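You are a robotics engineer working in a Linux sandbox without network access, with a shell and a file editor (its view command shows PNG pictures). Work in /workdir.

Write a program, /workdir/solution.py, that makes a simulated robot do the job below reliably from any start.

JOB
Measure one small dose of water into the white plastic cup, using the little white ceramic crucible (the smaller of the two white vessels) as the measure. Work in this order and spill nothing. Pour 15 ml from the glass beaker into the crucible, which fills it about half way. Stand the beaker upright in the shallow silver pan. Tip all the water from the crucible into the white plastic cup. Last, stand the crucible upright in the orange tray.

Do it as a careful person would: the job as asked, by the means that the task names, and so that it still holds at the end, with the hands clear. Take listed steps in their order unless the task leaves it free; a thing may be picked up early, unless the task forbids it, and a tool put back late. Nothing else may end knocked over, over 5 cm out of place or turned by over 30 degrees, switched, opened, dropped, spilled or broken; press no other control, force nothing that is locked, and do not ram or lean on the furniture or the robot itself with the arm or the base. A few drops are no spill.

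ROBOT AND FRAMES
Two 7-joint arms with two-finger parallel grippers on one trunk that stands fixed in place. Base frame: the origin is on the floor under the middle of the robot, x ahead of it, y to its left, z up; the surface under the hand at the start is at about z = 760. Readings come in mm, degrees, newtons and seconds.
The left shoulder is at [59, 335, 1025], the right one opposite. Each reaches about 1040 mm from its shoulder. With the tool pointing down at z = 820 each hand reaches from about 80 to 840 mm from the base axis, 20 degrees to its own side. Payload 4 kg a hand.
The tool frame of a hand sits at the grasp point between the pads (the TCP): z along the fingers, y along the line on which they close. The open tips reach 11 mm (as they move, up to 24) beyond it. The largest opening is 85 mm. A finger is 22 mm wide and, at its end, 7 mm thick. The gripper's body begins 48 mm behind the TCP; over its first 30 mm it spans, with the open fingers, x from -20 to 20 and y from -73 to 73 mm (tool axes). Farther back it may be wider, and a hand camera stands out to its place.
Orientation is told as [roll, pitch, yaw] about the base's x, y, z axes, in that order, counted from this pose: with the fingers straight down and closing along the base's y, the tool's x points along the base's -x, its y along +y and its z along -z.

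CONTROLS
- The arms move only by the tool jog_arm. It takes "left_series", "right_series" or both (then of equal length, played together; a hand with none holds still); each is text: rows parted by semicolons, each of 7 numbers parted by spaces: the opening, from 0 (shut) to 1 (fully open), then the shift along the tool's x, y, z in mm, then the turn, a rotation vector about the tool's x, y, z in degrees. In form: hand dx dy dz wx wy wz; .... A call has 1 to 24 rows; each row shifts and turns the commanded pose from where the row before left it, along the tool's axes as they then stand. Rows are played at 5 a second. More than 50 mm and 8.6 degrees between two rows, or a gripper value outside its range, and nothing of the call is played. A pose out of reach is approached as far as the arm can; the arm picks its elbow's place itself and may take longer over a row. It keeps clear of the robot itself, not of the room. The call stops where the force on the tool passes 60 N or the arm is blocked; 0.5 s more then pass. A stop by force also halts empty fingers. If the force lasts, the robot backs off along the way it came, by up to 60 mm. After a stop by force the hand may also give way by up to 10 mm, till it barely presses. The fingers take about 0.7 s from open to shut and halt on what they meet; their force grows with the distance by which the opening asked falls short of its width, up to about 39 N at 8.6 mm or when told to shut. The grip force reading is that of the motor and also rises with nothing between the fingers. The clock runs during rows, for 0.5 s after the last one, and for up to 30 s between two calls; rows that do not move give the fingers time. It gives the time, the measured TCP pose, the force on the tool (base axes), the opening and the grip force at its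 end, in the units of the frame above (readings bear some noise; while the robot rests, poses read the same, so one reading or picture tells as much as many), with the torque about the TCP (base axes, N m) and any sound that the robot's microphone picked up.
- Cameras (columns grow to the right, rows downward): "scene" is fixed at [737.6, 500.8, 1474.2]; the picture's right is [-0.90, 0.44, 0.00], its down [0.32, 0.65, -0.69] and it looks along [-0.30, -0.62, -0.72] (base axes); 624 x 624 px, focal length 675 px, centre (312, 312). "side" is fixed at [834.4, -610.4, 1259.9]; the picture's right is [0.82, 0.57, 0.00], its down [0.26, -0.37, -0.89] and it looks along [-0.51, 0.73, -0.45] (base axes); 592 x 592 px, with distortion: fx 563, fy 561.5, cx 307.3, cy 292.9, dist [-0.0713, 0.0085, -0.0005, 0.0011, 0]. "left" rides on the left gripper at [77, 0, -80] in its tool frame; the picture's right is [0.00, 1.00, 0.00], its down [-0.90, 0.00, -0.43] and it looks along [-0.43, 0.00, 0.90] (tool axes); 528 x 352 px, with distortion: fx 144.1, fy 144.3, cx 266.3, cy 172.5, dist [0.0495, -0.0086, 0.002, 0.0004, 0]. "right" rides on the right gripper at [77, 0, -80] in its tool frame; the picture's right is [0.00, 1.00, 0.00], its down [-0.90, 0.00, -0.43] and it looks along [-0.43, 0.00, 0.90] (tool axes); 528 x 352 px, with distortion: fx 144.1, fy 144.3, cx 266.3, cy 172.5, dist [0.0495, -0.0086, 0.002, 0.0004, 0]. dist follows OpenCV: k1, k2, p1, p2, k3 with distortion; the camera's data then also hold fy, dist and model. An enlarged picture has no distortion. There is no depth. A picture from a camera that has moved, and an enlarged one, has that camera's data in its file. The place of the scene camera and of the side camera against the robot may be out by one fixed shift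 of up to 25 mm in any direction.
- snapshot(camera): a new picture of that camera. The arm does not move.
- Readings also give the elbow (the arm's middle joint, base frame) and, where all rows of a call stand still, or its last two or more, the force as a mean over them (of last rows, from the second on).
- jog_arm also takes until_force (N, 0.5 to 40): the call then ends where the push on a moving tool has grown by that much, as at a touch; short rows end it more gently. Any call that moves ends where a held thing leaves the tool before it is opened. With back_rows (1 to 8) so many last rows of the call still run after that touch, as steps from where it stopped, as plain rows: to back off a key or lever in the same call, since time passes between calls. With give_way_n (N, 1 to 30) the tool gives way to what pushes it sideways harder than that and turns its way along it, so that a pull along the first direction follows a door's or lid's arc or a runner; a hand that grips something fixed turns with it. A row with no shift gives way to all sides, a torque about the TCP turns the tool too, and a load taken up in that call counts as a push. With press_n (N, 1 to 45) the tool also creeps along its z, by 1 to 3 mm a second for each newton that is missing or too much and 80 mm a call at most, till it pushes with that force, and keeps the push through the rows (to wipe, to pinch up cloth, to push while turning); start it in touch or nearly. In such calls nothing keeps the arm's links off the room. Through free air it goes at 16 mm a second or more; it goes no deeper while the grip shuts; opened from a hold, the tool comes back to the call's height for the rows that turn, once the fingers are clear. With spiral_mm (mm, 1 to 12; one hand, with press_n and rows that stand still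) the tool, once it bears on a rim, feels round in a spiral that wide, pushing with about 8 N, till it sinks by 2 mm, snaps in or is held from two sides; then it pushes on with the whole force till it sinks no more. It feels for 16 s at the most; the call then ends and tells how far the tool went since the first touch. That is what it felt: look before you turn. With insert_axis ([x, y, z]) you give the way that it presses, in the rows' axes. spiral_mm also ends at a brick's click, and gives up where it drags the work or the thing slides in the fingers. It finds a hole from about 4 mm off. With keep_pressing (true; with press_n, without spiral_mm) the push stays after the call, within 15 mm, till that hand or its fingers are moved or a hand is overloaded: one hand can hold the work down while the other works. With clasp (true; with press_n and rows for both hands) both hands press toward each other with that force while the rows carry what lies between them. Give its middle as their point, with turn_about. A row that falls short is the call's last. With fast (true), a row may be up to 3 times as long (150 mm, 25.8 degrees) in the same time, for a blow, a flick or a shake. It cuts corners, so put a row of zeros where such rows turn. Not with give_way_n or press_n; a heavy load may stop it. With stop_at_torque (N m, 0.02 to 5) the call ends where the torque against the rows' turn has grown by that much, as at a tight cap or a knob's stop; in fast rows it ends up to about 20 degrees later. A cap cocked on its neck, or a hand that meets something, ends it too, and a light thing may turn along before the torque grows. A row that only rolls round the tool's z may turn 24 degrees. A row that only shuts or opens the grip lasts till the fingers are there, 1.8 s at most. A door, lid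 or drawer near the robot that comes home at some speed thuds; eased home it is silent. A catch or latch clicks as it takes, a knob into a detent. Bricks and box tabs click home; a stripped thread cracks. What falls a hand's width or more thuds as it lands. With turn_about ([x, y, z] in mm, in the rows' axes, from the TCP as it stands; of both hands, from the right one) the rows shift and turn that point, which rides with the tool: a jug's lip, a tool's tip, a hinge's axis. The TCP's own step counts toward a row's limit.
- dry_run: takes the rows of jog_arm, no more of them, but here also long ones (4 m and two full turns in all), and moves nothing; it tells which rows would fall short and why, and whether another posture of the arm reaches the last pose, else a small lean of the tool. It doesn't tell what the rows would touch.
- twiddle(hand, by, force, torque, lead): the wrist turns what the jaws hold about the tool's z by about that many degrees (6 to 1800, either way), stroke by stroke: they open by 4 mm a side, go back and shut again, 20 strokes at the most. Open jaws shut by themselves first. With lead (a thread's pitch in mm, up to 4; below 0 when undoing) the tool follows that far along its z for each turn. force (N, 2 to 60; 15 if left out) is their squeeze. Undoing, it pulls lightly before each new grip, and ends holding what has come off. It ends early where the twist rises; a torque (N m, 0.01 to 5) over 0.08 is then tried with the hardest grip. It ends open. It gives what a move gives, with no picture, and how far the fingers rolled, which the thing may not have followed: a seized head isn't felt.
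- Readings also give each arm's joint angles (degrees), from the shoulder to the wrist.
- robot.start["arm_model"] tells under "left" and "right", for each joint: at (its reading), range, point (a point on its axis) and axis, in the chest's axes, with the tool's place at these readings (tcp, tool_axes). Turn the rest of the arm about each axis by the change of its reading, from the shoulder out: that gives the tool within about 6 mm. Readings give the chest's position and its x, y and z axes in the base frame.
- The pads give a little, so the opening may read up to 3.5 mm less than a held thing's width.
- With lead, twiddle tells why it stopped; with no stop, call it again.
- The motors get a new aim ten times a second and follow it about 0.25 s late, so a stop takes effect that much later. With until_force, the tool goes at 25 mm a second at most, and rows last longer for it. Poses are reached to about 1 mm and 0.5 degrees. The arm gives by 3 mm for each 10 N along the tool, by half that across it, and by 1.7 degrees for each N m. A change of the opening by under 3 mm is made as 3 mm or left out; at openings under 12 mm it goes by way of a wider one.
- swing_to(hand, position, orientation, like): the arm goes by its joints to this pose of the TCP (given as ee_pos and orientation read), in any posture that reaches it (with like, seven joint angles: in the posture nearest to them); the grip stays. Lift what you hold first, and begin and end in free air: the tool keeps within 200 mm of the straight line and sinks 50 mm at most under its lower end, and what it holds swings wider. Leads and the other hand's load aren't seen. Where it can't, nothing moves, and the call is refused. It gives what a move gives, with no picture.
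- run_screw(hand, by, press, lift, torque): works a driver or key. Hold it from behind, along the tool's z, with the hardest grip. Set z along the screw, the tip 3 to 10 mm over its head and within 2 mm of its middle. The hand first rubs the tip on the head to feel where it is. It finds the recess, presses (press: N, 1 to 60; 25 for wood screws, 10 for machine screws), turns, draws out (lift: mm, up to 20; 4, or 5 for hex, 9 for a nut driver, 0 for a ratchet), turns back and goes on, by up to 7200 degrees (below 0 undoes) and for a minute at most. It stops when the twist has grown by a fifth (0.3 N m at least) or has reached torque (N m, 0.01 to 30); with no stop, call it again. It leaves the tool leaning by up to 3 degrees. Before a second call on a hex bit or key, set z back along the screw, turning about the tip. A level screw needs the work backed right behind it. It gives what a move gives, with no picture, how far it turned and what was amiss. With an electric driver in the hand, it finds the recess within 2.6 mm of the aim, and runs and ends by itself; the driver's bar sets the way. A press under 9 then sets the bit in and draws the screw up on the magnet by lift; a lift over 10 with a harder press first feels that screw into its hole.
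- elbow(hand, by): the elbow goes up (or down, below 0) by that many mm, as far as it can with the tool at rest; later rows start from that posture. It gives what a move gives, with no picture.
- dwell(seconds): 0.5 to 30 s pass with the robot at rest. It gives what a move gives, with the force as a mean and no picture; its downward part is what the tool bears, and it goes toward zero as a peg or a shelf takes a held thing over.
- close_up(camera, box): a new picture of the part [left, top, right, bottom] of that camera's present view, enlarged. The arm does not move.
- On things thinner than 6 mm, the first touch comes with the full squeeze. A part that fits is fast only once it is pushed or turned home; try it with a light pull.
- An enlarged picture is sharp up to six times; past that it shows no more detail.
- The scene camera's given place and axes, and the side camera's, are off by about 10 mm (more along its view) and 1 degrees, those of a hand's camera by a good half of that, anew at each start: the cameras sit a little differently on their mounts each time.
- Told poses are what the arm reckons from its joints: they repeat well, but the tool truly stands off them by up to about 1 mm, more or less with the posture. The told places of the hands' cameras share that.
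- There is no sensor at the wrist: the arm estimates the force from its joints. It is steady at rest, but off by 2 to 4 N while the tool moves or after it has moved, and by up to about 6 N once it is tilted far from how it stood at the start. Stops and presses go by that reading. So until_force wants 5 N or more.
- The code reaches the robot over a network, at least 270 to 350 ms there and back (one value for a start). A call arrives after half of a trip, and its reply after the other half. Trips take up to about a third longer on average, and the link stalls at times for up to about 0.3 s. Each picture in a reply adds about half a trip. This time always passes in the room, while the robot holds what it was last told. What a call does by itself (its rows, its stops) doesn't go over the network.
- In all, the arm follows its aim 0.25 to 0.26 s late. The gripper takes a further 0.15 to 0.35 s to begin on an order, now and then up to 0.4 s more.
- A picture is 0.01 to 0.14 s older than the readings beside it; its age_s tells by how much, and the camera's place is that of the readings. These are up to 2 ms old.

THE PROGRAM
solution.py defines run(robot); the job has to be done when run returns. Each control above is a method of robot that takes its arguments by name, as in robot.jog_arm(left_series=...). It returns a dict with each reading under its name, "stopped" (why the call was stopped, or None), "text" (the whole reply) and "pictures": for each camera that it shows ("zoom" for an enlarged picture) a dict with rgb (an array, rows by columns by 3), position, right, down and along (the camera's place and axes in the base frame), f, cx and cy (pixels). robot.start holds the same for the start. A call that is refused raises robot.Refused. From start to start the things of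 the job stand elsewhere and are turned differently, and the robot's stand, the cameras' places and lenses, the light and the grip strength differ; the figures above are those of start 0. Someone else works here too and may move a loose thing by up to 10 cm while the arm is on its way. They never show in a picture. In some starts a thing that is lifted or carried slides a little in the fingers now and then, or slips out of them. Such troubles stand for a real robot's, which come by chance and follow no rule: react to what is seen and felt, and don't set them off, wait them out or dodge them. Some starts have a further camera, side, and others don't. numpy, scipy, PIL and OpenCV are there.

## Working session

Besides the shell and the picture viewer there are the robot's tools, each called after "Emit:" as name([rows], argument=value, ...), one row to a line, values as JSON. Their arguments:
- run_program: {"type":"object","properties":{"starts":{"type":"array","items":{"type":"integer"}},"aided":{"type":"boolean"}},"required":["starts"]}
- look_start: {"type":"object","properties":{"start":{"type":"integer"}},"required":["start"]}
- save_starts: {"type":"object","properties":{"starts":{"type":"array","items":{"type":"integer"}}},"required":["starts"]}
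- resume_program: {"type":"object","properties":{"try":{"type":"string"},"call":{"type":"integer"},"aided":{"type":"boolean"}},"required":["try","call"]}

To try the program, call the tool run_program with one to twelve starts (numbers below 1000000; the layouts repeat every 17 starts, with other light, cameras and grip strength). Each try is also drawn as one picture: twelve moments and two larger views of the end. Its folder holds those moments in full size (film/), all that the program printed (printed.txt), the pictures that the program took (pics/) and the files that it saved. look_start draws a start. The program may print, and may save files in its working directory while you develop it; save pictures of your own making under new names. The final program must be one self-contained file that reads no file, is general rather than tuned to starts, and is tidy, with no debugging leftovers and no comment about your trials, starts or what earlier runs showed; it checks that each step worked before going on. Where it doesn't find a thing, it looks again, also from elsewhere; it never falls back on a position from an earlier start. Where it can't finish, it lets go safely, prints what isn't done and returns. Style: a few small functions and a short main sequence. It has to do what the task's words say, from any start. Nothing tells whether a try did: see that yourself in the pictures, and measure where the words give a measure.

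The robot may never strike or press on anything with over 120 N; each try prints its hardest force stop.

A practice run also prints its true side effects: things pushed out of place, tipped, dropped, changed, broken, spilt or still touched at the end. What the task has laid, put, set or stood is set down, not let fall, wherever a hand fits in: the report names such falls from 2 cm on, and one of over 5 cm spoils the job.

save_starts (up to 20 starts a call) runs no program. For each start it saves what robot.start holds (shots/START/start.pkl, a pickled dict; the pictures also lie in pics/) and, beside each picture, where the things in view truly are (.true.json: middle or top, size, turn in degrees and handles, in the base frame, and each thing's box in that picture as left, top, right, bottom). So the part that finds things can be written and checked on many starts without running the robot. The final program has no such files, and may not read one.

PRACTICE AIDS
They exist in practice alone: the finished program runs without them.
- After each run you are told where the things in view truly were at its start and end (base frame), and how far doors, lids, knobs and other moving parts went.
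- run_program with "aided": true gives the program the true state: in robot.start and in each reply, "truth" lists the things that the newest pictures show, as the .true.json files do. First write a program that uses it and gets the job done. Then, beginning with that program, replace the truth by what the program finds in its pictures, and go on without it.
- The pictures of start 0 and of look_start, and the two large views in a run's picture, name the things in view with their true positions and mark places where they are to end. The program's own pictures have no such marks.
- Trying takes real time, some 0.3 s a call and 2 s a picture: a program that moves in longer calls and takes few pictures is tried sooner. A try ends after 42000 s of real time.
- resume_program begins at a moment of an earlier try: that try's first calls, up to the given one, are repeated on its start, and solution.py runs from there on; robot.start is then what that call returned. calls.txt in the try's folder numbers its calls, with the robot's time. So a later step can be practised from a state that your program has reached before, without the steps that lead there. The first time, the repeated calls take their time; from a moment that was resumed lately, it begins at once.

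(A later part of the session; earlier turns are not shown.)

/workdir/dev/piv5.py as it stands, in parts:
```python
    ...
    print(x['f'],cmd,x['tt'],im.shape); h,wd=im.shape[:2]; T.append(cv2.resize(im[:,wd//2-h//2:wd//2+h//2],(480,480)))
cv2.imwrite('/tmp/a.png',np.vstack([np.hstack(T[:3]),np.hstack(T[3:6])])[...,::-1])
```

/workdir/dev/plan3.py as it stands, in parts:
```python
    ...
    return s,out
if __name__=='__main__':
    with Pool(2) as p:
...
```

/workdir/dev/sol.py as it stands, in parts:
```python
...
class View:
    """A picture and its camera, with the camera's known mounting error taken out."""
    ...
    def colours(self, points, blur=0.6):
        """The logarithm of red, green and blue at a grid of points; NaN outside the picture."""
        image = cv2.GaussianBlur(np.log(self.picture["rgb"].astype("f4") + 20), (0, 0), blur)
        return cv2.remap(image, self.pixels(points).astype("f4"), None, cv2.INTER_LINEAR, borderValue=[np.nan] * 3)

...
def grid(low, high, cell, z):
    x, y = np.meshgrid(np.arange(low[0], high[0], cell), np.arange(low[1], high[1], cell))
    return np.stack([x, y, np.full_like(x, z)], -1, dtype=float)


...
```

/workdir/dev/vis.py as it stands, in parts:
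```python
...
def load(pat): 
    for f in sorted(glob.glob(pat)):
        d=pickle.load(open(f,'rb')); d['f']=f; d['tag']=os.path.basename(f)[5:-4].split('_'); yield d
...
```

```bash
cd /workdir; cat solution.py; ls dev/RIG; for s in 102 27 124 107 116 126 110 120 129 114 122 131; do echo "== $s $(grep VARIANT runs/023_start$s/printed.txt) | $(grep -oE 'CONTENT [0-9.]+' runs/023_start$s/ev.txt | cut -c9- | tr '\n' ' ') | $(grep 'measure_out grip' runs/023_start$s/ev.txt | grep -oE 'tw -?[0-9]+|tilt [-0-9/]+' | tr '\n' ' ') | $(grep -oE 'touch [-0-9.]+' runs/023_start$s/ev.txt | tr '\n' ' ')"; done
```

```text
import sys; sys.path.insert(0,'/workdir/dev')
from harness import run
dev/RIG
== 102 VARIANT {} | 0.0 14.5  | tw 0 tilt 0/-0 tw 0 tilt 30/30 tw 0 tilt 36/36  | touch -0.3 
== 27 VARIANT {} | 0.0 10.6 15.1  | tw 0 tilt 0/-0 tw 0 tilt 29/29 tw 0 tilt 41/41 tw 0 tilt 41/41  | touch -1.4 
== 124 VARIANT {} | 0.0 12.4 15.7  | tw 0 tilt 0/0 tw 0 tilt 30/30 tw 0 tilt 41/41 tw 0 tilt 41/41  | touch -0.9 
== 107 VARIANT {'twist': 12} | 0.0 12.8 15.5  | tw -12 tilt 0/-0 tw -12 tilt 30/30 tw -12 tilt 41/41 tw -12 tilt 41/41  | touch 0.3 
== 116 VARIANT {'twist': 12} | 0.0 12.0 14.7  | tw -12 tilt 0/0 tw -12 tilt 30/30 tw -12 tilt 41/41 tw -12 tilt 41/41  | touch 4.5 
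== 126 VARIANT {'twist': 12} | 0.0 13.1 14.4  | tw -12 tilt 0/0 tw -12 tilt 29/30 tw -12 tilt 41/41 tw -12 tilt 41/41  | touch -1.1 
== 110 VARIANT {'pivot': 3.5} | 0.0 0.0 9.8 14.0  | tw 0 tilt 3/0 tw 0 tilt 27/30 tw 0 tilt 37/41 tw 0 tilt 37/41 tw 0 tilt 37/41  | touch 3.3 
== 120 VARIANT {'pivot': 3.5} | 0.0 0.0 7.6 13.0 15.3  | tw 0 tilt 3/0 tw 0 tilt 26/29 tw 0 tilt 16/19 tw 0 tilt 15/19 tw 0 tilt 15/19 tw 0 tilt 15/19  | touch 3.2 
== 129 VARIANT {'pivot': 3.5} | 0.0 0.0 1.8 13.5 14.7  | tw 3 tilt 4/-0 tw 6 tilt 26/30 tw 6 tilt 37/41 tw 6 tilt 37/41 tw 6 tilt 37/41 tw 6 tilt 37/41  | touch 8.6 touch 2.8 touch 5.0 
== 114 VARIANT {'twist': 12, 'pivot': 3.5} | 0.0 0.0 4.2 14.9  | tw -12 tilt 4/-0 tw -12 tilt 26/30 tw -12 tilt 37/41 tw -12 tilt 37/41 tw -12 tilt 37/40  | touch 6.5 touch 4.3 touch 4.0 
== 122 VARIANT {'twist': 12, 'pivot': 3.5} | 0.0 0.0 6.0 14.0  | tw -12 tilt 4/-0 tw -12 tilt 26/29 tw -12 tilt 38/41 tw -12 tilt 37/41 tw -12 tilt 37/41  | touch 1.6 
== 131 VARIANT {'twist': 12, 'pivot': 3.5} | 0.0 0.0 0.0 0.0 9.9 13.8  | tw -15 tilt 6/0 tw -15 tilt 23/29 tw -15 tilt 34/40 tw -15 tilt 34/41 tw -15 tilt 34/41 tw -15 tilt 34/41 tw -15 tilt 34/41  | touch 6.4 touch 3.1 touch 0.4 
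```

```bash
cd /workdir/dev; cat > desk.py <<'E'
import sys,glob,pickle,numpy as np,cv2,os
from sol import *
def diff(run,cam='scene',R=130):
    a,b=(pickle.load(open(f'{run}/desk_{t}_{cam}.pkl','rb')) for t in('before','after'))
    pts=grid(a['c']-R,a['c']+R,.7,760.)
    A,B=(View(x['pic']).colours(pts,1.2) for x in(a,b))
    return np.nan_to_num(B-A),A
if __name__=='__main__':
    T=[]
    for s in sys.argv[2:]:
        run=f'/workdir/runs/{sys.argv[1]}_start{s}'; d,A=diff(run); g=d.mean(2); g-=np.median(g)
        im=np.clip(128+g*1500,0,255).astype('u1'); im=cv2.cvtColor(im,cv2.COLOR_GRAY2BGR)
        lab=[l for l in open(run+'/printed.txt') if 'VARIANT' in l]
        cv2.putText(im,s+' '+(lab[0][8:-1] if lab else ''),(3,14),0,.45,(0,0,255),1); T.append(im[:371,:371])
    while len(T)%4: T.append(T[0]*0)
    cv2.imwrite('/tmp/a.png',np.vstack([np.hstack(T[i:i+4]) for i in range(0,len(T),4)]))
E
python3 desk.py 023 102 107 110 114 27 116 120 122 124 126 129 131
```

```text
(no output)
```

View /tmp/a.png

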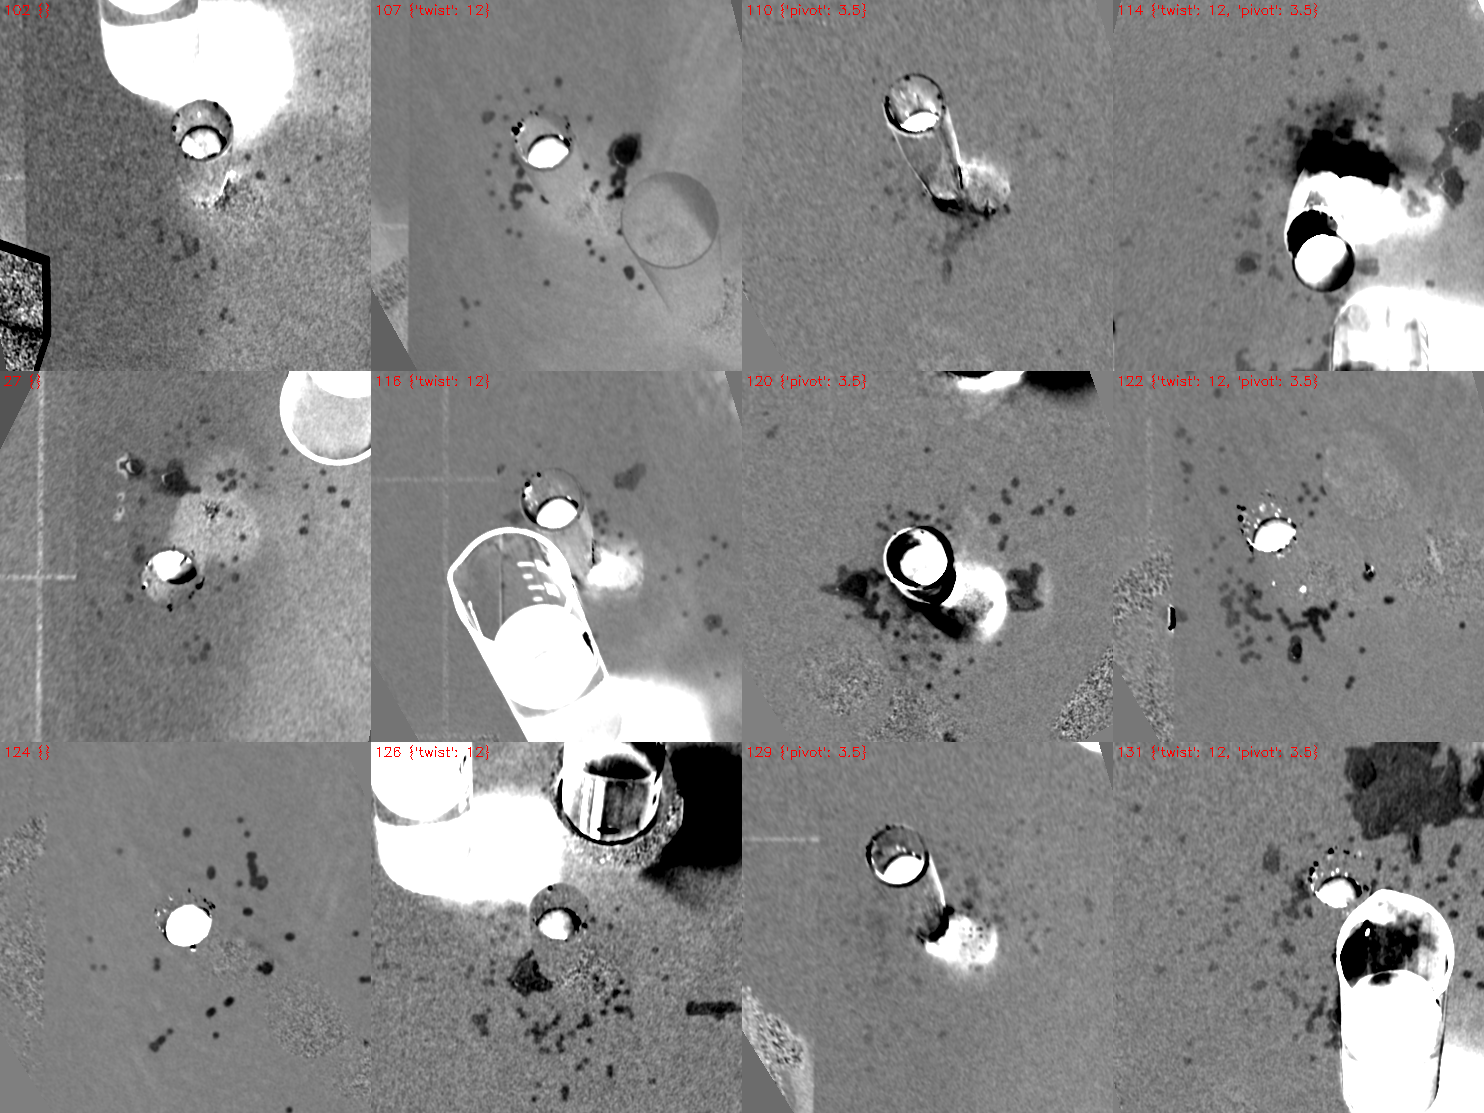

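```bash
cd /workdir; wc -l dev/parts/*; cat dev/parts/10_base.py dev/parts/20_arm.py dev/parts/30_vision.py
```

```text
  193 dev/parts/10_base.py
  173 dev/parts/20_arm.py
  169 dev/parts/30_vision.py
  163 dev/parts/40_plan.py
  133 dev/parts/50_look.py
  254 dev/parts/60_job.py
 1085 total
"""Measure 15 ml of water into the plastic cup, with the crucible as the measure.

Units are mm, ml and degrees. A pose is [x, y, z, heading, lean]: the hand's camera is on the
side of the compass heading, and the fingers lean that way from straight down. A vessel is held
with its pouring side toward the camera, so lessening the lean tips it.
"""
from contextlib import suppress
from dataclasses import dataclass, field, replace
from itertools import product
from typing import Callable

import cv2
import numpy as np
from scipy.optimize import least_squares
from scipy.signal import fftconvolve
from scipy.spatial.transform import Rotation

DOSE = 15.0
CRUCIBLE_VOLUME = 26.3
TABLE = 760.0
UP = np.array([0.0, 0.0, 1.0])
ALOFT = 910.0           # height at which the fingers, and what they hold, pass over everything
LOW = 14.0              # over the desk: a vessel that slips from here stays standing
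CARRIED = -1.0          # in place of a height: that at which the held vessel is carried, all the way there
REST = np.array([330, 420, 1000, 0, 0])     # of the left hand; the right hand's poses are mirrored
REST_JOINTS = [-25, 0, -5, 115, 0, 64, 19]
READY = np.array([400, 150, ALOFT, -45, 5])
WORK_AREA = (300, -370), (870, 380)
TOUR = np.array([[490, 130, ALOFT, 0, 30], [390, 140, ALOFT, -85, 15], [380, 140, 950, -165, 0]])
ANGLES = np.arange(0, 360, 3.0)
AROUND = np.stack([np.cos(np.radians(ANGLES)), np.sin(np.radians(ANGLES)), 0 * ANGLES], 1)
FAINT = 0.012           # change of log brightness, per cell of a grid, that begins to count as an edge
SURE = 0.25             # the score from which a rim counts as found
FAR = 3000.0
KEYBOARD_EDGE, KEYBOARD_TOP = -315.0, 790.0
KEEP_OUT = np.array([   # boxes as two corners, with room for where the robot stands
    [[-FAR, -FAR, 0], [FAR, FAR, TABLE - 8]],       # desk
    [[860, -FAR, 0], [FAR, FAR, FAR]],              # wall
    [[485, -540, 1280], [FAR, 170, FAR]],           # wall cabinet
    [[730, -FAR, 0], [FAR, -365, 1095]],            # monitor
    [[430, -FAR, 0], [FAR, KEYBOARD_EDGE, KEYBOARD_TOP]],
    [[250, 690, 0], [FAR, FAR, 1250]],              # instruments on the bench
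    [[-FAR, -FAR, 0], [160, FAR, 880]],             # the robot's beam
    [[-60, -50, 0], [50, 50, FAR]]])                # the robot's mast


class Trouble(Exception):
    """A step did not work."""


class Moved(Trouble):
    """The thing that the arm was heading for is not where it was last seen."""


class NoWay(Trouble):
    """The arm cannot do the steps safely."""


class Slipped(Trouble):
    """The vessel does not sit well in the hand."""


@dataclass(eq=False)
class Thing:
    """An open vessel: its shape, and what was last seen of it."""
    name: str
    radius: float = 0.0         # of the rim's middle line, or of the tray's corners
    height: float = 0.0
    wall: float = 0.0           # width of the rim
    floor: float = 0.0          # height of the surface inside
    spout: float = 0.0          # how far it juts out
    half: tuple = (0.0, 0.0)    # half lengths of the straight sides
    bore: float = 0.0           # inner radius at the rim
    taper: float = 0.0          # how much that shrinks with each mm of depth
    hold: float = 0.0           # how far below the rim the fingers take it
    lift: float = LOW           # how high over the bare desk it is carried
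    others: list = field(default_factory=list)
    xy: np.ndarray = None
    foot: float = 0.0           # height of what it stands on
    heading: float = 0.0        # of the spout or of the long side
    spout_votes: np.ndarray = 0
    depths: list = field(default_factory=list)      # of its water below the rim: a wary guess, then readings

    @property
    def top(self):
        return np.r_[self.xy, TABLE + self.foot + self.height]

    @property
    def gape(self):
        """How far the fingers open to take it or to let it go."""
        return min(85, 2 * self.radius + 17)

    @property
    def depth(self):
        """How far its water lies below the rim."""
        return np.median(self.depths)

    @property
    def brim(self):
        """The tilt at which the water reaches the lip."""
        return np.degrees(np.arctan2(self.depth, self.radius + self.spout))

    def room(self, depth):
        """The volume from the rim down to this depth."""
        narrow = self.bore - self.taper * depth
        return np.pi * depth * (self.bore ** 2 + self.bore * narrow + narrow ** 2) / 3000

    def outline(self, angles, spout_at):
        """The rim's radius at these angles; plain if it is not known where the spout is."""
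        return self.radius + (0 * angles if spout_at is None else
                              self.spout * np.exp(-(wrap(angles - spout_at) / 13) ** 2))

    def outside(self, points):
        """How far outside the rim the points lie, seen from above."""
        offset = points - self.top
        x, y = (abs(offset @ flat(self.heading + turn)) - half for turn, half in zip((0, 90), self.half))
        return np.hypot(np.maximum(x, 0), np.maximum(y, 0)) + np.minimum(np.maximum(x, y), 0) - self.radius

    def distance(self, points):
        """From the points to the wall."""
        return np.hypot(np.maximum(abs(self.outside(points)) - self.wall / 2, 0),
                        np.maximum(points[..., 2] - self.top[2], 0))


@dataclass
class Grip:
    """How a vessel sits in the hand."""
    thing: Thing
    lean: float                 # the hand's lean at which the vessel is upright
    rim: np.ndarray             # the middle of its rim, in tool axes
    twist: float = 0.0          # how far its spout is turned away from the heading

    @property
    def up(self):
        """The vessel's axis, in tool axes."""
        return tool_axes(np.array([0, self.lean]))[2]

    def pose(self, rim, heading, tilt=0.0):
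        """The pose that puts the middle of the rim at this point."""
        turn = np.array([heading, self.lean - tilt])
        return np.r_[rim - tool_axes(turn) @ self.rim, turn]

    def above(self, xy, height, heading):
        """The pose that holds the vessel upright with its foot this high over the table."""
        return self.pose(np.r_[xy, TABLE + height + self.thing.height], heading)

    def carried(self, poses):
        """The poses at the vessel's carrying height, which rises in ramps over whatever stands near."""
        vessel, foot = self.thing, TABLE + self.thing.lift
        tops = [(other.top[2], other.outside(poses[..., :3])) for other in vessel.others]
        for top, distance in [*tops, (KEYBOARD_TOP, poses[..., 1] - KEYBOARD_EDGE)]:
            foot = np.maximum(foot, top + 22 - 2.5 * np.maximum(distance - vessel.radius - 13, 0))
        return at_height(poses, foot + vessel.height - self.rim @ self.up)


def flat(heading):
    angle = np.radians(heading)
    return np.stack([np.cos(angle), np.sin(angle), 0 * angle], -1)


def bearing(vector):
    return np.degrees(np.arctan2(vector[1], vector[0]))


def wrap(angle):
    return (angle + 180) % 360 - 180


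def cos_sin(angle):
    return np.cos(np.radians(angle)), np.sin(np.radians(angle))


def tool_axes(pose):
    """The tool's axes, as columns, for poses that end in heading and lean."""
    ahead, (cos, sin) = flat(pose[..., -2]), cos_sin(pose[..., -1:])
    x, z = cos * ahead + sin * UP, sin * ahead - cos * UP
    return np.stack([x, np.cross(z, x), z], -1)


def backed_off(pose, distance):
    return pose - np.r_[tool_axes(pose)[:, 2] * distance, 0, 0]


def at_height(pose, z):
    return np.where(np.arange(5) == 2, np.expand_dims(z, -1), pose)


def stations(begin, end, spacing, grip):
    """Poses along the way from one pose to another, about so far apart."""
    settle = grip.carried if np.all(end[..., 2] == CARRIED) else np.array
    return settle(np.linspace(begin, end, int(np.max(abs(settle(end) - begin) / spacing)) + 2))


class Arm:
    """One arm: its readings, its moves, and a model to rehearse them on."""

    def __init__(self, robot, side, things):
        self.robot, self.side, self.things, self.reading = robot, side, things, robot.start
        self.model = {key: np.array(value) for key, value in robot.start["arm_model"][side].items()}
        self.chest = np.array(robot.start["chest position"])
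        self.mirror = np.array([1, 1, 1, 1, 1] if side == "left" else [1, -1, 1, -1, 1])
        self.heading = -180.0 * self.mirror[3]
        self.opening, self.grip = 1.0, None
        self.lens = robot.start["pictures"][side]
        self.mount = self.axes.T @ (self.lens["position"] - self.position)
        self.mount_axes = self.axes.T @ np.stack([self.lens[k] for k in ("right", "down", "along")], 1)
        self.mount_error = np.zeros(6)
        bench = [[170, bench_edge(View(robot.start["pictures"]["left"])), 0], [FAR, FAR, 905]]
        other_arm = np.sort([[-FAR, -200, 0], [340, -FAR, FAR]] * self.mirror[:3], 0)
        self.keep_out = np.array([*KEEP_OUT, bench, other_arm])

    def read(self, name):
        return np.array(self.reading[f"{self.side}_{name}"])

    @property
    def position(self):
        return self.read("ee_pos")

    @property
    def axes(self):
        turn = Rotation.from_euler("xyz", self.read("orientation"), degrees=True)
        return turn.as_matrix() * [-1, 1, -1]

    @property
    def pose(self):
        x, y, z = self.axes.T
        heading = self.heading + wrap(bearing(y) + 90 - self.heading)
        return np.r_[self.position, heading, np.degrees(np.arctan2(x[2], -z[2]))]

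    def play(self, poses, **options):
        """One row for each pose, in one call. Tells whether the last pose was reached."""
        position, axes, rows = self.position, self.axes, []
        for pose in poses:
            turn = Rotation.from_matrix(axes.T @ tool_axes(pose)).as_rotvec(degrees=True)
            rows.append(" ".join(f"{v:.3f}" for v in [self.opening, *(pose[:3] - position) @ axes, *turn]))
            position, axes = pose[:3], tool_axes(pose)
        self.reading = self.robot.jog_arm(**{f"{self.side}_series": ";".join(rows)}, **options)
        self.heading = min((pose[3] for pose in poses), key=lambda h: abs(wrap(h - self.pose[3])))
        if self.grip and "left the tool" in str(self.reading["stopped"]):
            raise Slipped(f"the {self.grip.thing.name} has left the hand")
        return not self.reading["stopped"] and np.abs(self.pose - poses[-1]).max() < 4

    def glide(self, *poses, mm=None, degrees=None, **options):
        """Passes through the poses, easing in and out, at most so far in a row."""
        mm, degrees = mm or (22 if self.grip else 40), degrees or (6 if self.grip else 8)
        path = np.array([self.pose, *poses])
        steps = np.diff(path, axis=0)
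        rows = np.maximum(np.linalg.norm(steps[:, :3], axis=1) / mm, np.linalg.norm(steps[:, 3:], axis=1) / degrees)
        marks = np.r_[0, np.cumsum(rows + 1e-6)]
        calls = int(marks[-1] // 14.5) + 1
        ease = np.linspace(0, 1, int(1.5 * marks[-1] / calls) + 3)[1:]
        for call in range(calls):
            times = (call + ease ** 2 * (3 - 2 * ease)) * marks[-1] / calls
            if not self.play(np.stack([np.interp(times, marks, column) for column in path.T], 1), **options):
                return False
        return True

    def go(self, *poses, **options):
        """Goes to each pose in turn."""
        for pose in poses:
            if not any(self.glide(*stations(self.pose, pose, 5, self.grip), **options) for _ in range(2)):
                raise Trouble(f"the {self.side} arm did not get to {np.round(pose)}")

    def set_fingers(self, width):
        self.opening = min(1.0, width / 85)
        self.reading = self.robot.jog_arm(**{f"{self.side}_series": f"{self.opening:.3f} 0 0 0 0 0 0;" * 3
                                             + f"{self.opening:.3f} 0 0 0 0 0 0"})

    def swing(self, *postures):
        """Goes through these joint angles while the hand stays."""
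        position, orientation = self.position.tolist(), self.read("orientation").tolist()
        for joints in postures:
            self.reading = self.robot.swing_to(hand=self.side, position=position, orientation=orientation,
                                               like=np.ravel(joints).tolist())

    def snapshot(self):
        return View(self.robot.snapshot(camera=self.side)["pictures"][self.side], self.mount_error)

    def close_up(self, centre, radius, axes=np.eye(3)):
        """An enlarged view of a disc in the plane of the axes; None if that is out of sight."""
        lens = dict(self.lens, position=self.position + self.axes @ self.mount)
        lens["right"], lens["down"], lens["along"] = (self.axes @ self.mount_axes).T
        pixels = View(lens, self.mount_error).pixels(centre + radius * AROUND @ axes.T)
        size = np.array(lens["rgb"].shape[1::-1])
        low, high = np.clip([pixels.min(0), pixels.max(0)], 0, size).astype(int)
        if np.any(high - low < 0.6 * np.ptp(pixels, axis=0)) or np.any(high - low < 12):
            return None
        reply = self.robot.close_up(camera=self.side, box=[*low.tolist(), *high.tolist()])
        return View(reply["pictures"]["zoom"], self.mount_error)

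    def chain(self, joints):
        """For rows of joint angles: TCP, tool axes, and a point on and direction of each joint."""
        turn, shift, points, axes = np.eye(3)[None], self.chest[None], [], []
        for point, axis, angle in zip(self.model["point"], self.model["axis"], (joints - self.model["at"]).T):
            cos, sin = cos_sin(angle[:, None, None])
            spin = cos * np.eye(3) + sin * np.cross(np.eye(3), axis) + (1 - cos) * np.outer(axis, axis)
            joint = turn @ point + shift
            turn = turn @ spin
            shift = joint - turn @ point
            points.append(turn @ point + shift)
            axes.append(turn @ axis)
        return (turn @ self.model["tcp"] + shift, turn @ self.model["tool_axes"].T,
                np.stack(points, 1), np.stack(axes, 1))

    def follow(self, joints, poses, swivel=0.0):
        """The least change of the joints toward the poses that also swivels the elbow by so much."""
        tcp, tool, points, axes = self.chain(joints)
        jacobian = np.concatenate([np.cross(axes, tcp[:, None] - points) / 300, axes], 2)
        turn = np.cross(tool, tool_axes(poses), axis=1).sum(2) / 2
        miss = np.c_[(poses[:, :3] - tcp) / 300, turn]
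        across = jacobian.transpose(0, 2, 1)
        inverse = np.linalg.solve(across @ jacobian + 1e-4 * np.eye(6), across)
        change = np.degrees(np.einsum("nkj,nk->nj", inverse, miss))
        if np.any(swivel):
            idle = np.linalg.svd(across)[2][:, -1]
            line = points[:, 5] - points[:, 1]
            rate = np.einsum("nj,njk,nk->n", idle[:, :3], axes[:, :3], line) / np.linalg.norm(line, axis=1)
            change += idle * (swivel * rate / (rate ** 2 + 0.01))[:, None]
        return joints + np.clip(change, -30, 30)

    def swivelled(self, joints, poses, angles):
        """The postures on the way as the elbow swivels round the line from shoulder to wrist."""
        for _ in range(int(np.abs(angles).max() // 10)):
            step = np.clip(angles, -10, 10)
            joints, angles = self.follow(self.follow(joints, poses, step), poses), angles - step
            yield joints

    def leeway(self, joints, poses, things, width, load):
        """Roughly in mm, how far each posture is from a collision, a joint's limit or falling short."""
        tcp, tool, points, _ = self.chain(joints)
        hand = np.array([[x, y * side, z, radius] for side in (-1, 1) for x, y, z, radius in (
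            (0, width / 2 + 3, 8, 9), (0, width / 2 + 7, -15, 13), (0, width / 4 + 28, -55, 24), (68, 22, -165, 30))]
            + [[0, 0, z, 45] for z in (-100, -165, -235)] + [[-48, 0, -110, 28], [*self.mount - [0, 0, 10], 26]])
        hand_points = tcp[:, None] + hand[:, :3] @ tool.transpose(0, 2, 1)
        share = np.array([0, 0.25, 0.5, 0.75, 1])[:, None]
        links = np.concatenate([points[:, 3:4] * (1 - share) + points[:, 5:6] * share,
                                points[:, 3:4] * 0.7 + points[:, 1:2] * 0.3], 1)
        body, radii = np.concatenate([hand_points, links], 1), np.r_[hand[:, 3], [52] * 6]
        gaps = [np.linalg.norm(np.maximum(low - body, 0) + np.maximum(body - high, 0), axis=2) - radii
                for low, high in self.keep_out]
        gaps += [thing.distance(hand_points) - hand[:, 3] for thing in things]
        if load:
            spots, radius, obstacles = load
            gaps += [thing.distance(tcp[:, None] + spots @ tool.transpose(0, 2, 1)) - radius for thing in obstacles]
        low, high = self.model["range"].T
        gaps += [1.5 * (np.minimum(joints - low, high - joints) - 3), 0.7 * (joints[:, 3:4] - 18)]
        return np.concatenate(gaps, 1).min(1) - 5 * np.maximum(np.linalg.norm(poses[:, :3] - tcp, axis=1) - 4, 0)

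    def rehearse(self, joints, swivels, paths, grip, load):
        """Simulates paths, each after a swivel of the elbow: end pose and joints, least leeway, effort."""
        poses, least, effort = paths[:, 0], np.inf, np.abs(swivels) * 2
        things, width = (grip.thing.others, grip.thing.gape) if grip else (self.things, 85)
        for joints in self.swivelled(joints, poses, swivels):
            pass
        for end in paths.transpose(1, 0, 2)[1:]:
            way, carried = stations(poses, end, [45, 45, 25, 18, 10], grip), end[0, 2] == CARRIED
            for last, poses in zip(way, way[1:]):
                before, joints = joints, self.follow(self.follow(joints, poses), poses)
                effort = effort + np.abs(joints - before).max(1)
                if carried:     # the longer and the higher, the more a slip would harm
                    foot = poses[:, 2] - TABLE - grip.thing.height + grip.thing.hold
                    effort += np.linalg.norm(poses - last, axis=1) * np.minimum(foot, 60) / 40
                least = np.minimum(least, self.leeway(joints, poses, things, width, None if carried else load))
        return poses, joints, least, effort


class View:
    """A picture and its camera, with the camera's known mounting error taken out."""

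    def __init__(self, picture, error=np.zeros(6)):
        axes = np.stack([picture[key] for key in ("right", "down", "along")], 1)
        self.position = picture["position"] + axes @ error[:3]
        self.axes = axes @ Rotation.from_rotvec(error[3:], degrees=True).as_matrix()
        self.picture = picture

    @property
    def gain(self):
        """The factor by which scores make up for the edges that are lost in glare."""
        return 1 / (1 - 0.4 * np.mean(self.picture["rgb"].min(2) > 250))

    def pixels(self, points):
        lens, local = self.picture, (points - self.position) @ self.axes
        x, y = np.moveaxis(local[..., :2] / np.maximum(local[..., 2:], 1), -1, 0)
        k1, k2, p1, p2 = lens.get("dist", np.zeros(4))[:4]
        square = np.minimum(x * x + y * y, 4)
        scale = 1 + k1 * square + k2 * square ** 2
        x, y = (x * scale + 2 * p1 * x * y + p2 * (square + 2 * x * x),
                y * scale + 2 * p2 * x * y + p1 * (square + 2 * y * y))
        return np.stack([lens["cx"] + lens["f"] * x, lens["cy"] + lens.get("fy", lens["f"]) * y], -1)

    def colours(self, points, blur=0.6):
        """The logarithm of red, green and blue at a grid of points; NaN outside the picture."""
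        image = cv2.GaussianBlur(np.log(self.picture["rgb"].astype("f4") + 20), (0, 0), blur)
        return cv2.remap(image, self.pixels(points).astype("f4"), None, cv2.INTER_LINEAR, borderValue=[np.nan] * 3)

    def onto(self, points, z):
        """Where the rays through the points meet the height z."""
        rays = points - self.position
        return self.position + rays * (z - self.position[2]) / rays[..., 2:]


def grid(low, high, cell, z):
    x, y = np.meshgrid(np.arange(low[0], high[0], cell), np.arange(low[1], high[1], cell))
    return np.stack([x, y, np.full_like(x, z)], -1, dtype=float)


def disc(size):
    return cv2.getStructuringElement(cv2.MORPH_ELLIPSE, (size, size))


def bench_edge(view):
    """The y at which the bench on the left begins: the step down into its black border."""
    points = grid((330, 330), (470, 436), 2, 900)
    grey = np.median(view.colours(points).mean(2), 1)
    return points[np.argmax(np.nan_to_num(grey[:-4] - 4 * grey[4:], nan=-np.inf)) + 2, 0, 1]


def edge_ways(view, points):
    """For a grid of points, the direction of the edge there as a doubled angle; long where it is sharp."""
    grey = view.colours(points).mean(2)
    slope = np.nan_to_num(cv2.Sobel(grey, -1, 1, 0) + 1j * cv2.Sobel(grey, -1, 0, 1)) / 8
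    ways = slope ** 2 / (cv2.GaussianBlur(abs(slope) ** 2, (0, 0), 3) + FAINT ** 2)
    return ways / np.maximum(abs(ways), 1.5)


def rim_scores(view, thing, points, sizes=(1,), spout_at=None):
    """For each size and each point of a flat grid, how well sharp edges follow the thing's rim round it."""
    cell, ways = np.linalg.norm(points[0, 1] - points[0, 0]), edge_ways(view, points)
    reach = int((max(sizes) * thing.radius + thing.spout + thing.wall) / cell) + 8
    y, x = np.mgrid[-reach:reach + 1, -reach:reach + 1] * cell
    angles = np.arctan2(-y, -x)
    for size in sizes:
        aside = np.hypot(x, y) - size * thing.outline(np.degrees(angles), spout_at)
        ring = np.exp(-((abs(aside) - thing.wall / 2) / cell) ** 2)
        beyond = np.exp(-(((aside - thing.wall / 2) / cell - 4) / 1.5) ** 2)
        kernel = ring / ring.sum() - 0.6 * beyond / beyond.sum()    # a ring with another round it is no rim
        yield fftconvolve(ways, kernel * np.exp(-2j * angles), "same").real


def orange(colours):
    red, green, blue = np.moveaxis(np.nan_to_num(colours), -1, 0)
    return (red - blue > 0.8) & (red - green > 0.25) & (green - blue > 0.15)


def presence(view, thing, points, cell):
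    """For each point of a flat grid, how much it looks like the middle of the thing's top."""
    if thing.name == "tray":
        return cv2.GaussianBlur(orange(view.colours(points)).astype(float), (0, 0), 30 / cell)
    return next(rim_scores(view, thing, points))


def spot_rim(view, thing, centre, reach, slack, axes, spout_at):
    """The middle of the likeliest rim parallel to the plane of the axes, and its score."""
    cell, slack = thing.radius / 70, slack / np.linalg.norm(centre - view.position)
    half = np.full(2, thing.radius * (1.15 + slack) + reach)
    local, sizes = grid(-half, half, cell, 0), np.linspace(1 - slack, 1 + slack, int(slack * 140) + 2)
    scores = np.array([*rim_scores(view, thing, centre + local @ axes.T, sizes, spout_at)])
    scores *= view.gain * (np.linalg.norm(local, axis=2) < reach)
    likely = 1 - 0.35 * abs(sizes - 1) / slack      # the edge of a shadow may look like a smaller rim
    best = np.unravel_index((scores * likely[:, None, None]).argmax(), scores.shape)
    return view.position + (centre + axes @ local[best[1:]] - view.position) / sizes[best[0]], scores[best]


def trace_rim(view, centre, spokes, radii, wall):
    """Points along the middle of a rim that lies close to these radii, and how clear each is."""
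    step = 0.125
    radii = radii[:, None] + np.arange(-20, 21) * step
    colours = view.colours(centre + radii[..., None] * spokes[:, None], blur=1.0)
    edges = np.nan_to_num(np.linalg.norm(np.gradient(colours, axis=1), axis=2))
    edges /= edges.max(1, keepdims=True) + 0.01
    both = sum(np.roll(edges, side * round(wall / 2 / step), axis=1) for side in (-1, 1))[:, 14:-14]
    found = np.average(radii[:, 14:-14], 1, (both - both.min(1, keepdims=True)) ** 2 + 1e-9)
    return centre + found[:, None] * spokes, np.ptp(both, axis=1)


def fit_rim(view, thing, centre, reach, slack, axes=np.eye(3), spout_at=None):
    """The middle of the thing's rim near the centre, and a score up to 1.

    The rim may lie aside by the reach, and nearer or farther by the slack.
    """
    def misses(middle):
        rays = points - view.position
        met = view.position + rays * ((middle - view.position) @ axes[:, 2] / (rays @ axes[:, 2]))[:, None]
        return (np.linalg.norm(met - middle, axis=1) - radii) * clear

    radii = thing.outline(ANGLES, spout_at)
    centre, score = spot_rim(view, thing, centre, reach, slack, axes, spout_at)
    for _ in range(2):
        points, clear = trace_rim(view, centre, AROUND @ axes.T, radii, thing.wall)
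        centre = least_squares(misses, centre, loss="cauchy", f_scale=0.15).x
    return centre, score


def fit_tray(view, tray):
    """The middle of the tray's rim, its heading, and a score up to 1 for its size."""
    points = grid(tray.xy - 130, tray.xy + 130, 1, tray.top[2])
    rim, floor = (orange(view.colours(points - depth * UP)).astype("u1") for depth in (0, tray.height - 2))
    covered = cv2.morphologyEx(rim & floor, cv2.MORPH_CLOSE, disc(25)) > 0      # across the shaded wall
    if not covered.any():
        return tray.top, tray.heading, 0.0
    patches = cv2.connectedComponents(covered.astype("u1"))[1]
    footprint = points[patches == np.bincount(patches[covered]).argmax()]
    middle, sides, angle = cv2.minAreaRect(footprint[:, :2].astype("f4"))
    misfit = np.abs(np.sort(sides) - 2 * np.sort(tray.half) - 2 * tray.radius).max()
    return np.r_[middle, tray.top[2]], angle + 90 * (sides[1] > sides[0]), 1 - misfit / 15


def spout_scores(view, thing, rim, axes=np.eye(3)):
    """For each of the ANGLES, how well the rim slants there as on the two flanks of a spout."""
    angles, radii = np.mgrid[0:360:0.5, thing.radius - 4:thing.radius + 8:0.3]
    slant = edge_ways(view, rim + radii[..., None] * flat(angles) @ axes.T).imag
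    outline = thing.outline(angles, 0)
    flanks = -np.gradient(outline, axis=0) * np.exp(-((radii - outline) / thing.wall) ** 2)
    return np.array([np.sum(slant * np.roll(flanks, int(2 * at), 0)) for at in ANGLES]) / abs(flanks).sum()


def water_depth(vessel, view, rim, axes=np.eye(3)):
    """How far below the rim the water crosses the vessel's axis, and how clear its edge is.

    Water is bluer than the wall beside it, and in the shade of the crucible also brighter.
    """
    depths = vessel.height * np.arange(0.1, 0.8, 0.002)[:, None, None]
    spokes = AROUND @ axes.T
    spokes -= axes[:, 2] * spokes[:, 2:] / axes[2, 2]
    inside, outside = (rim - depths * axes[:, 2] + (vessel.bore - vessel.taper * depths + side) * spokes
                       for side in (-0.4, 0.4))
    step = view.colours(inside, blur=1.0) - view.colours(outside, blur=1.0)
    signs = step[..., 2] - step[..., 0]
    if vessel.name == "crucible":
        hidden = np.linalg.norm(view.onto(outside, rim[2]) - rim, axis=2) > vessel.bore
        signs += np.where(hidden, np.nan, 0.2 * np.maximum(step[..., 2], 0))
    scores = np.nansum(np.clip(signs, -0.15, 0.15), 1) / (np.isfinite(signs).sum(1) + 10)
    return depths.flat[scores.argmax()], view.gain * scores.max()
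```

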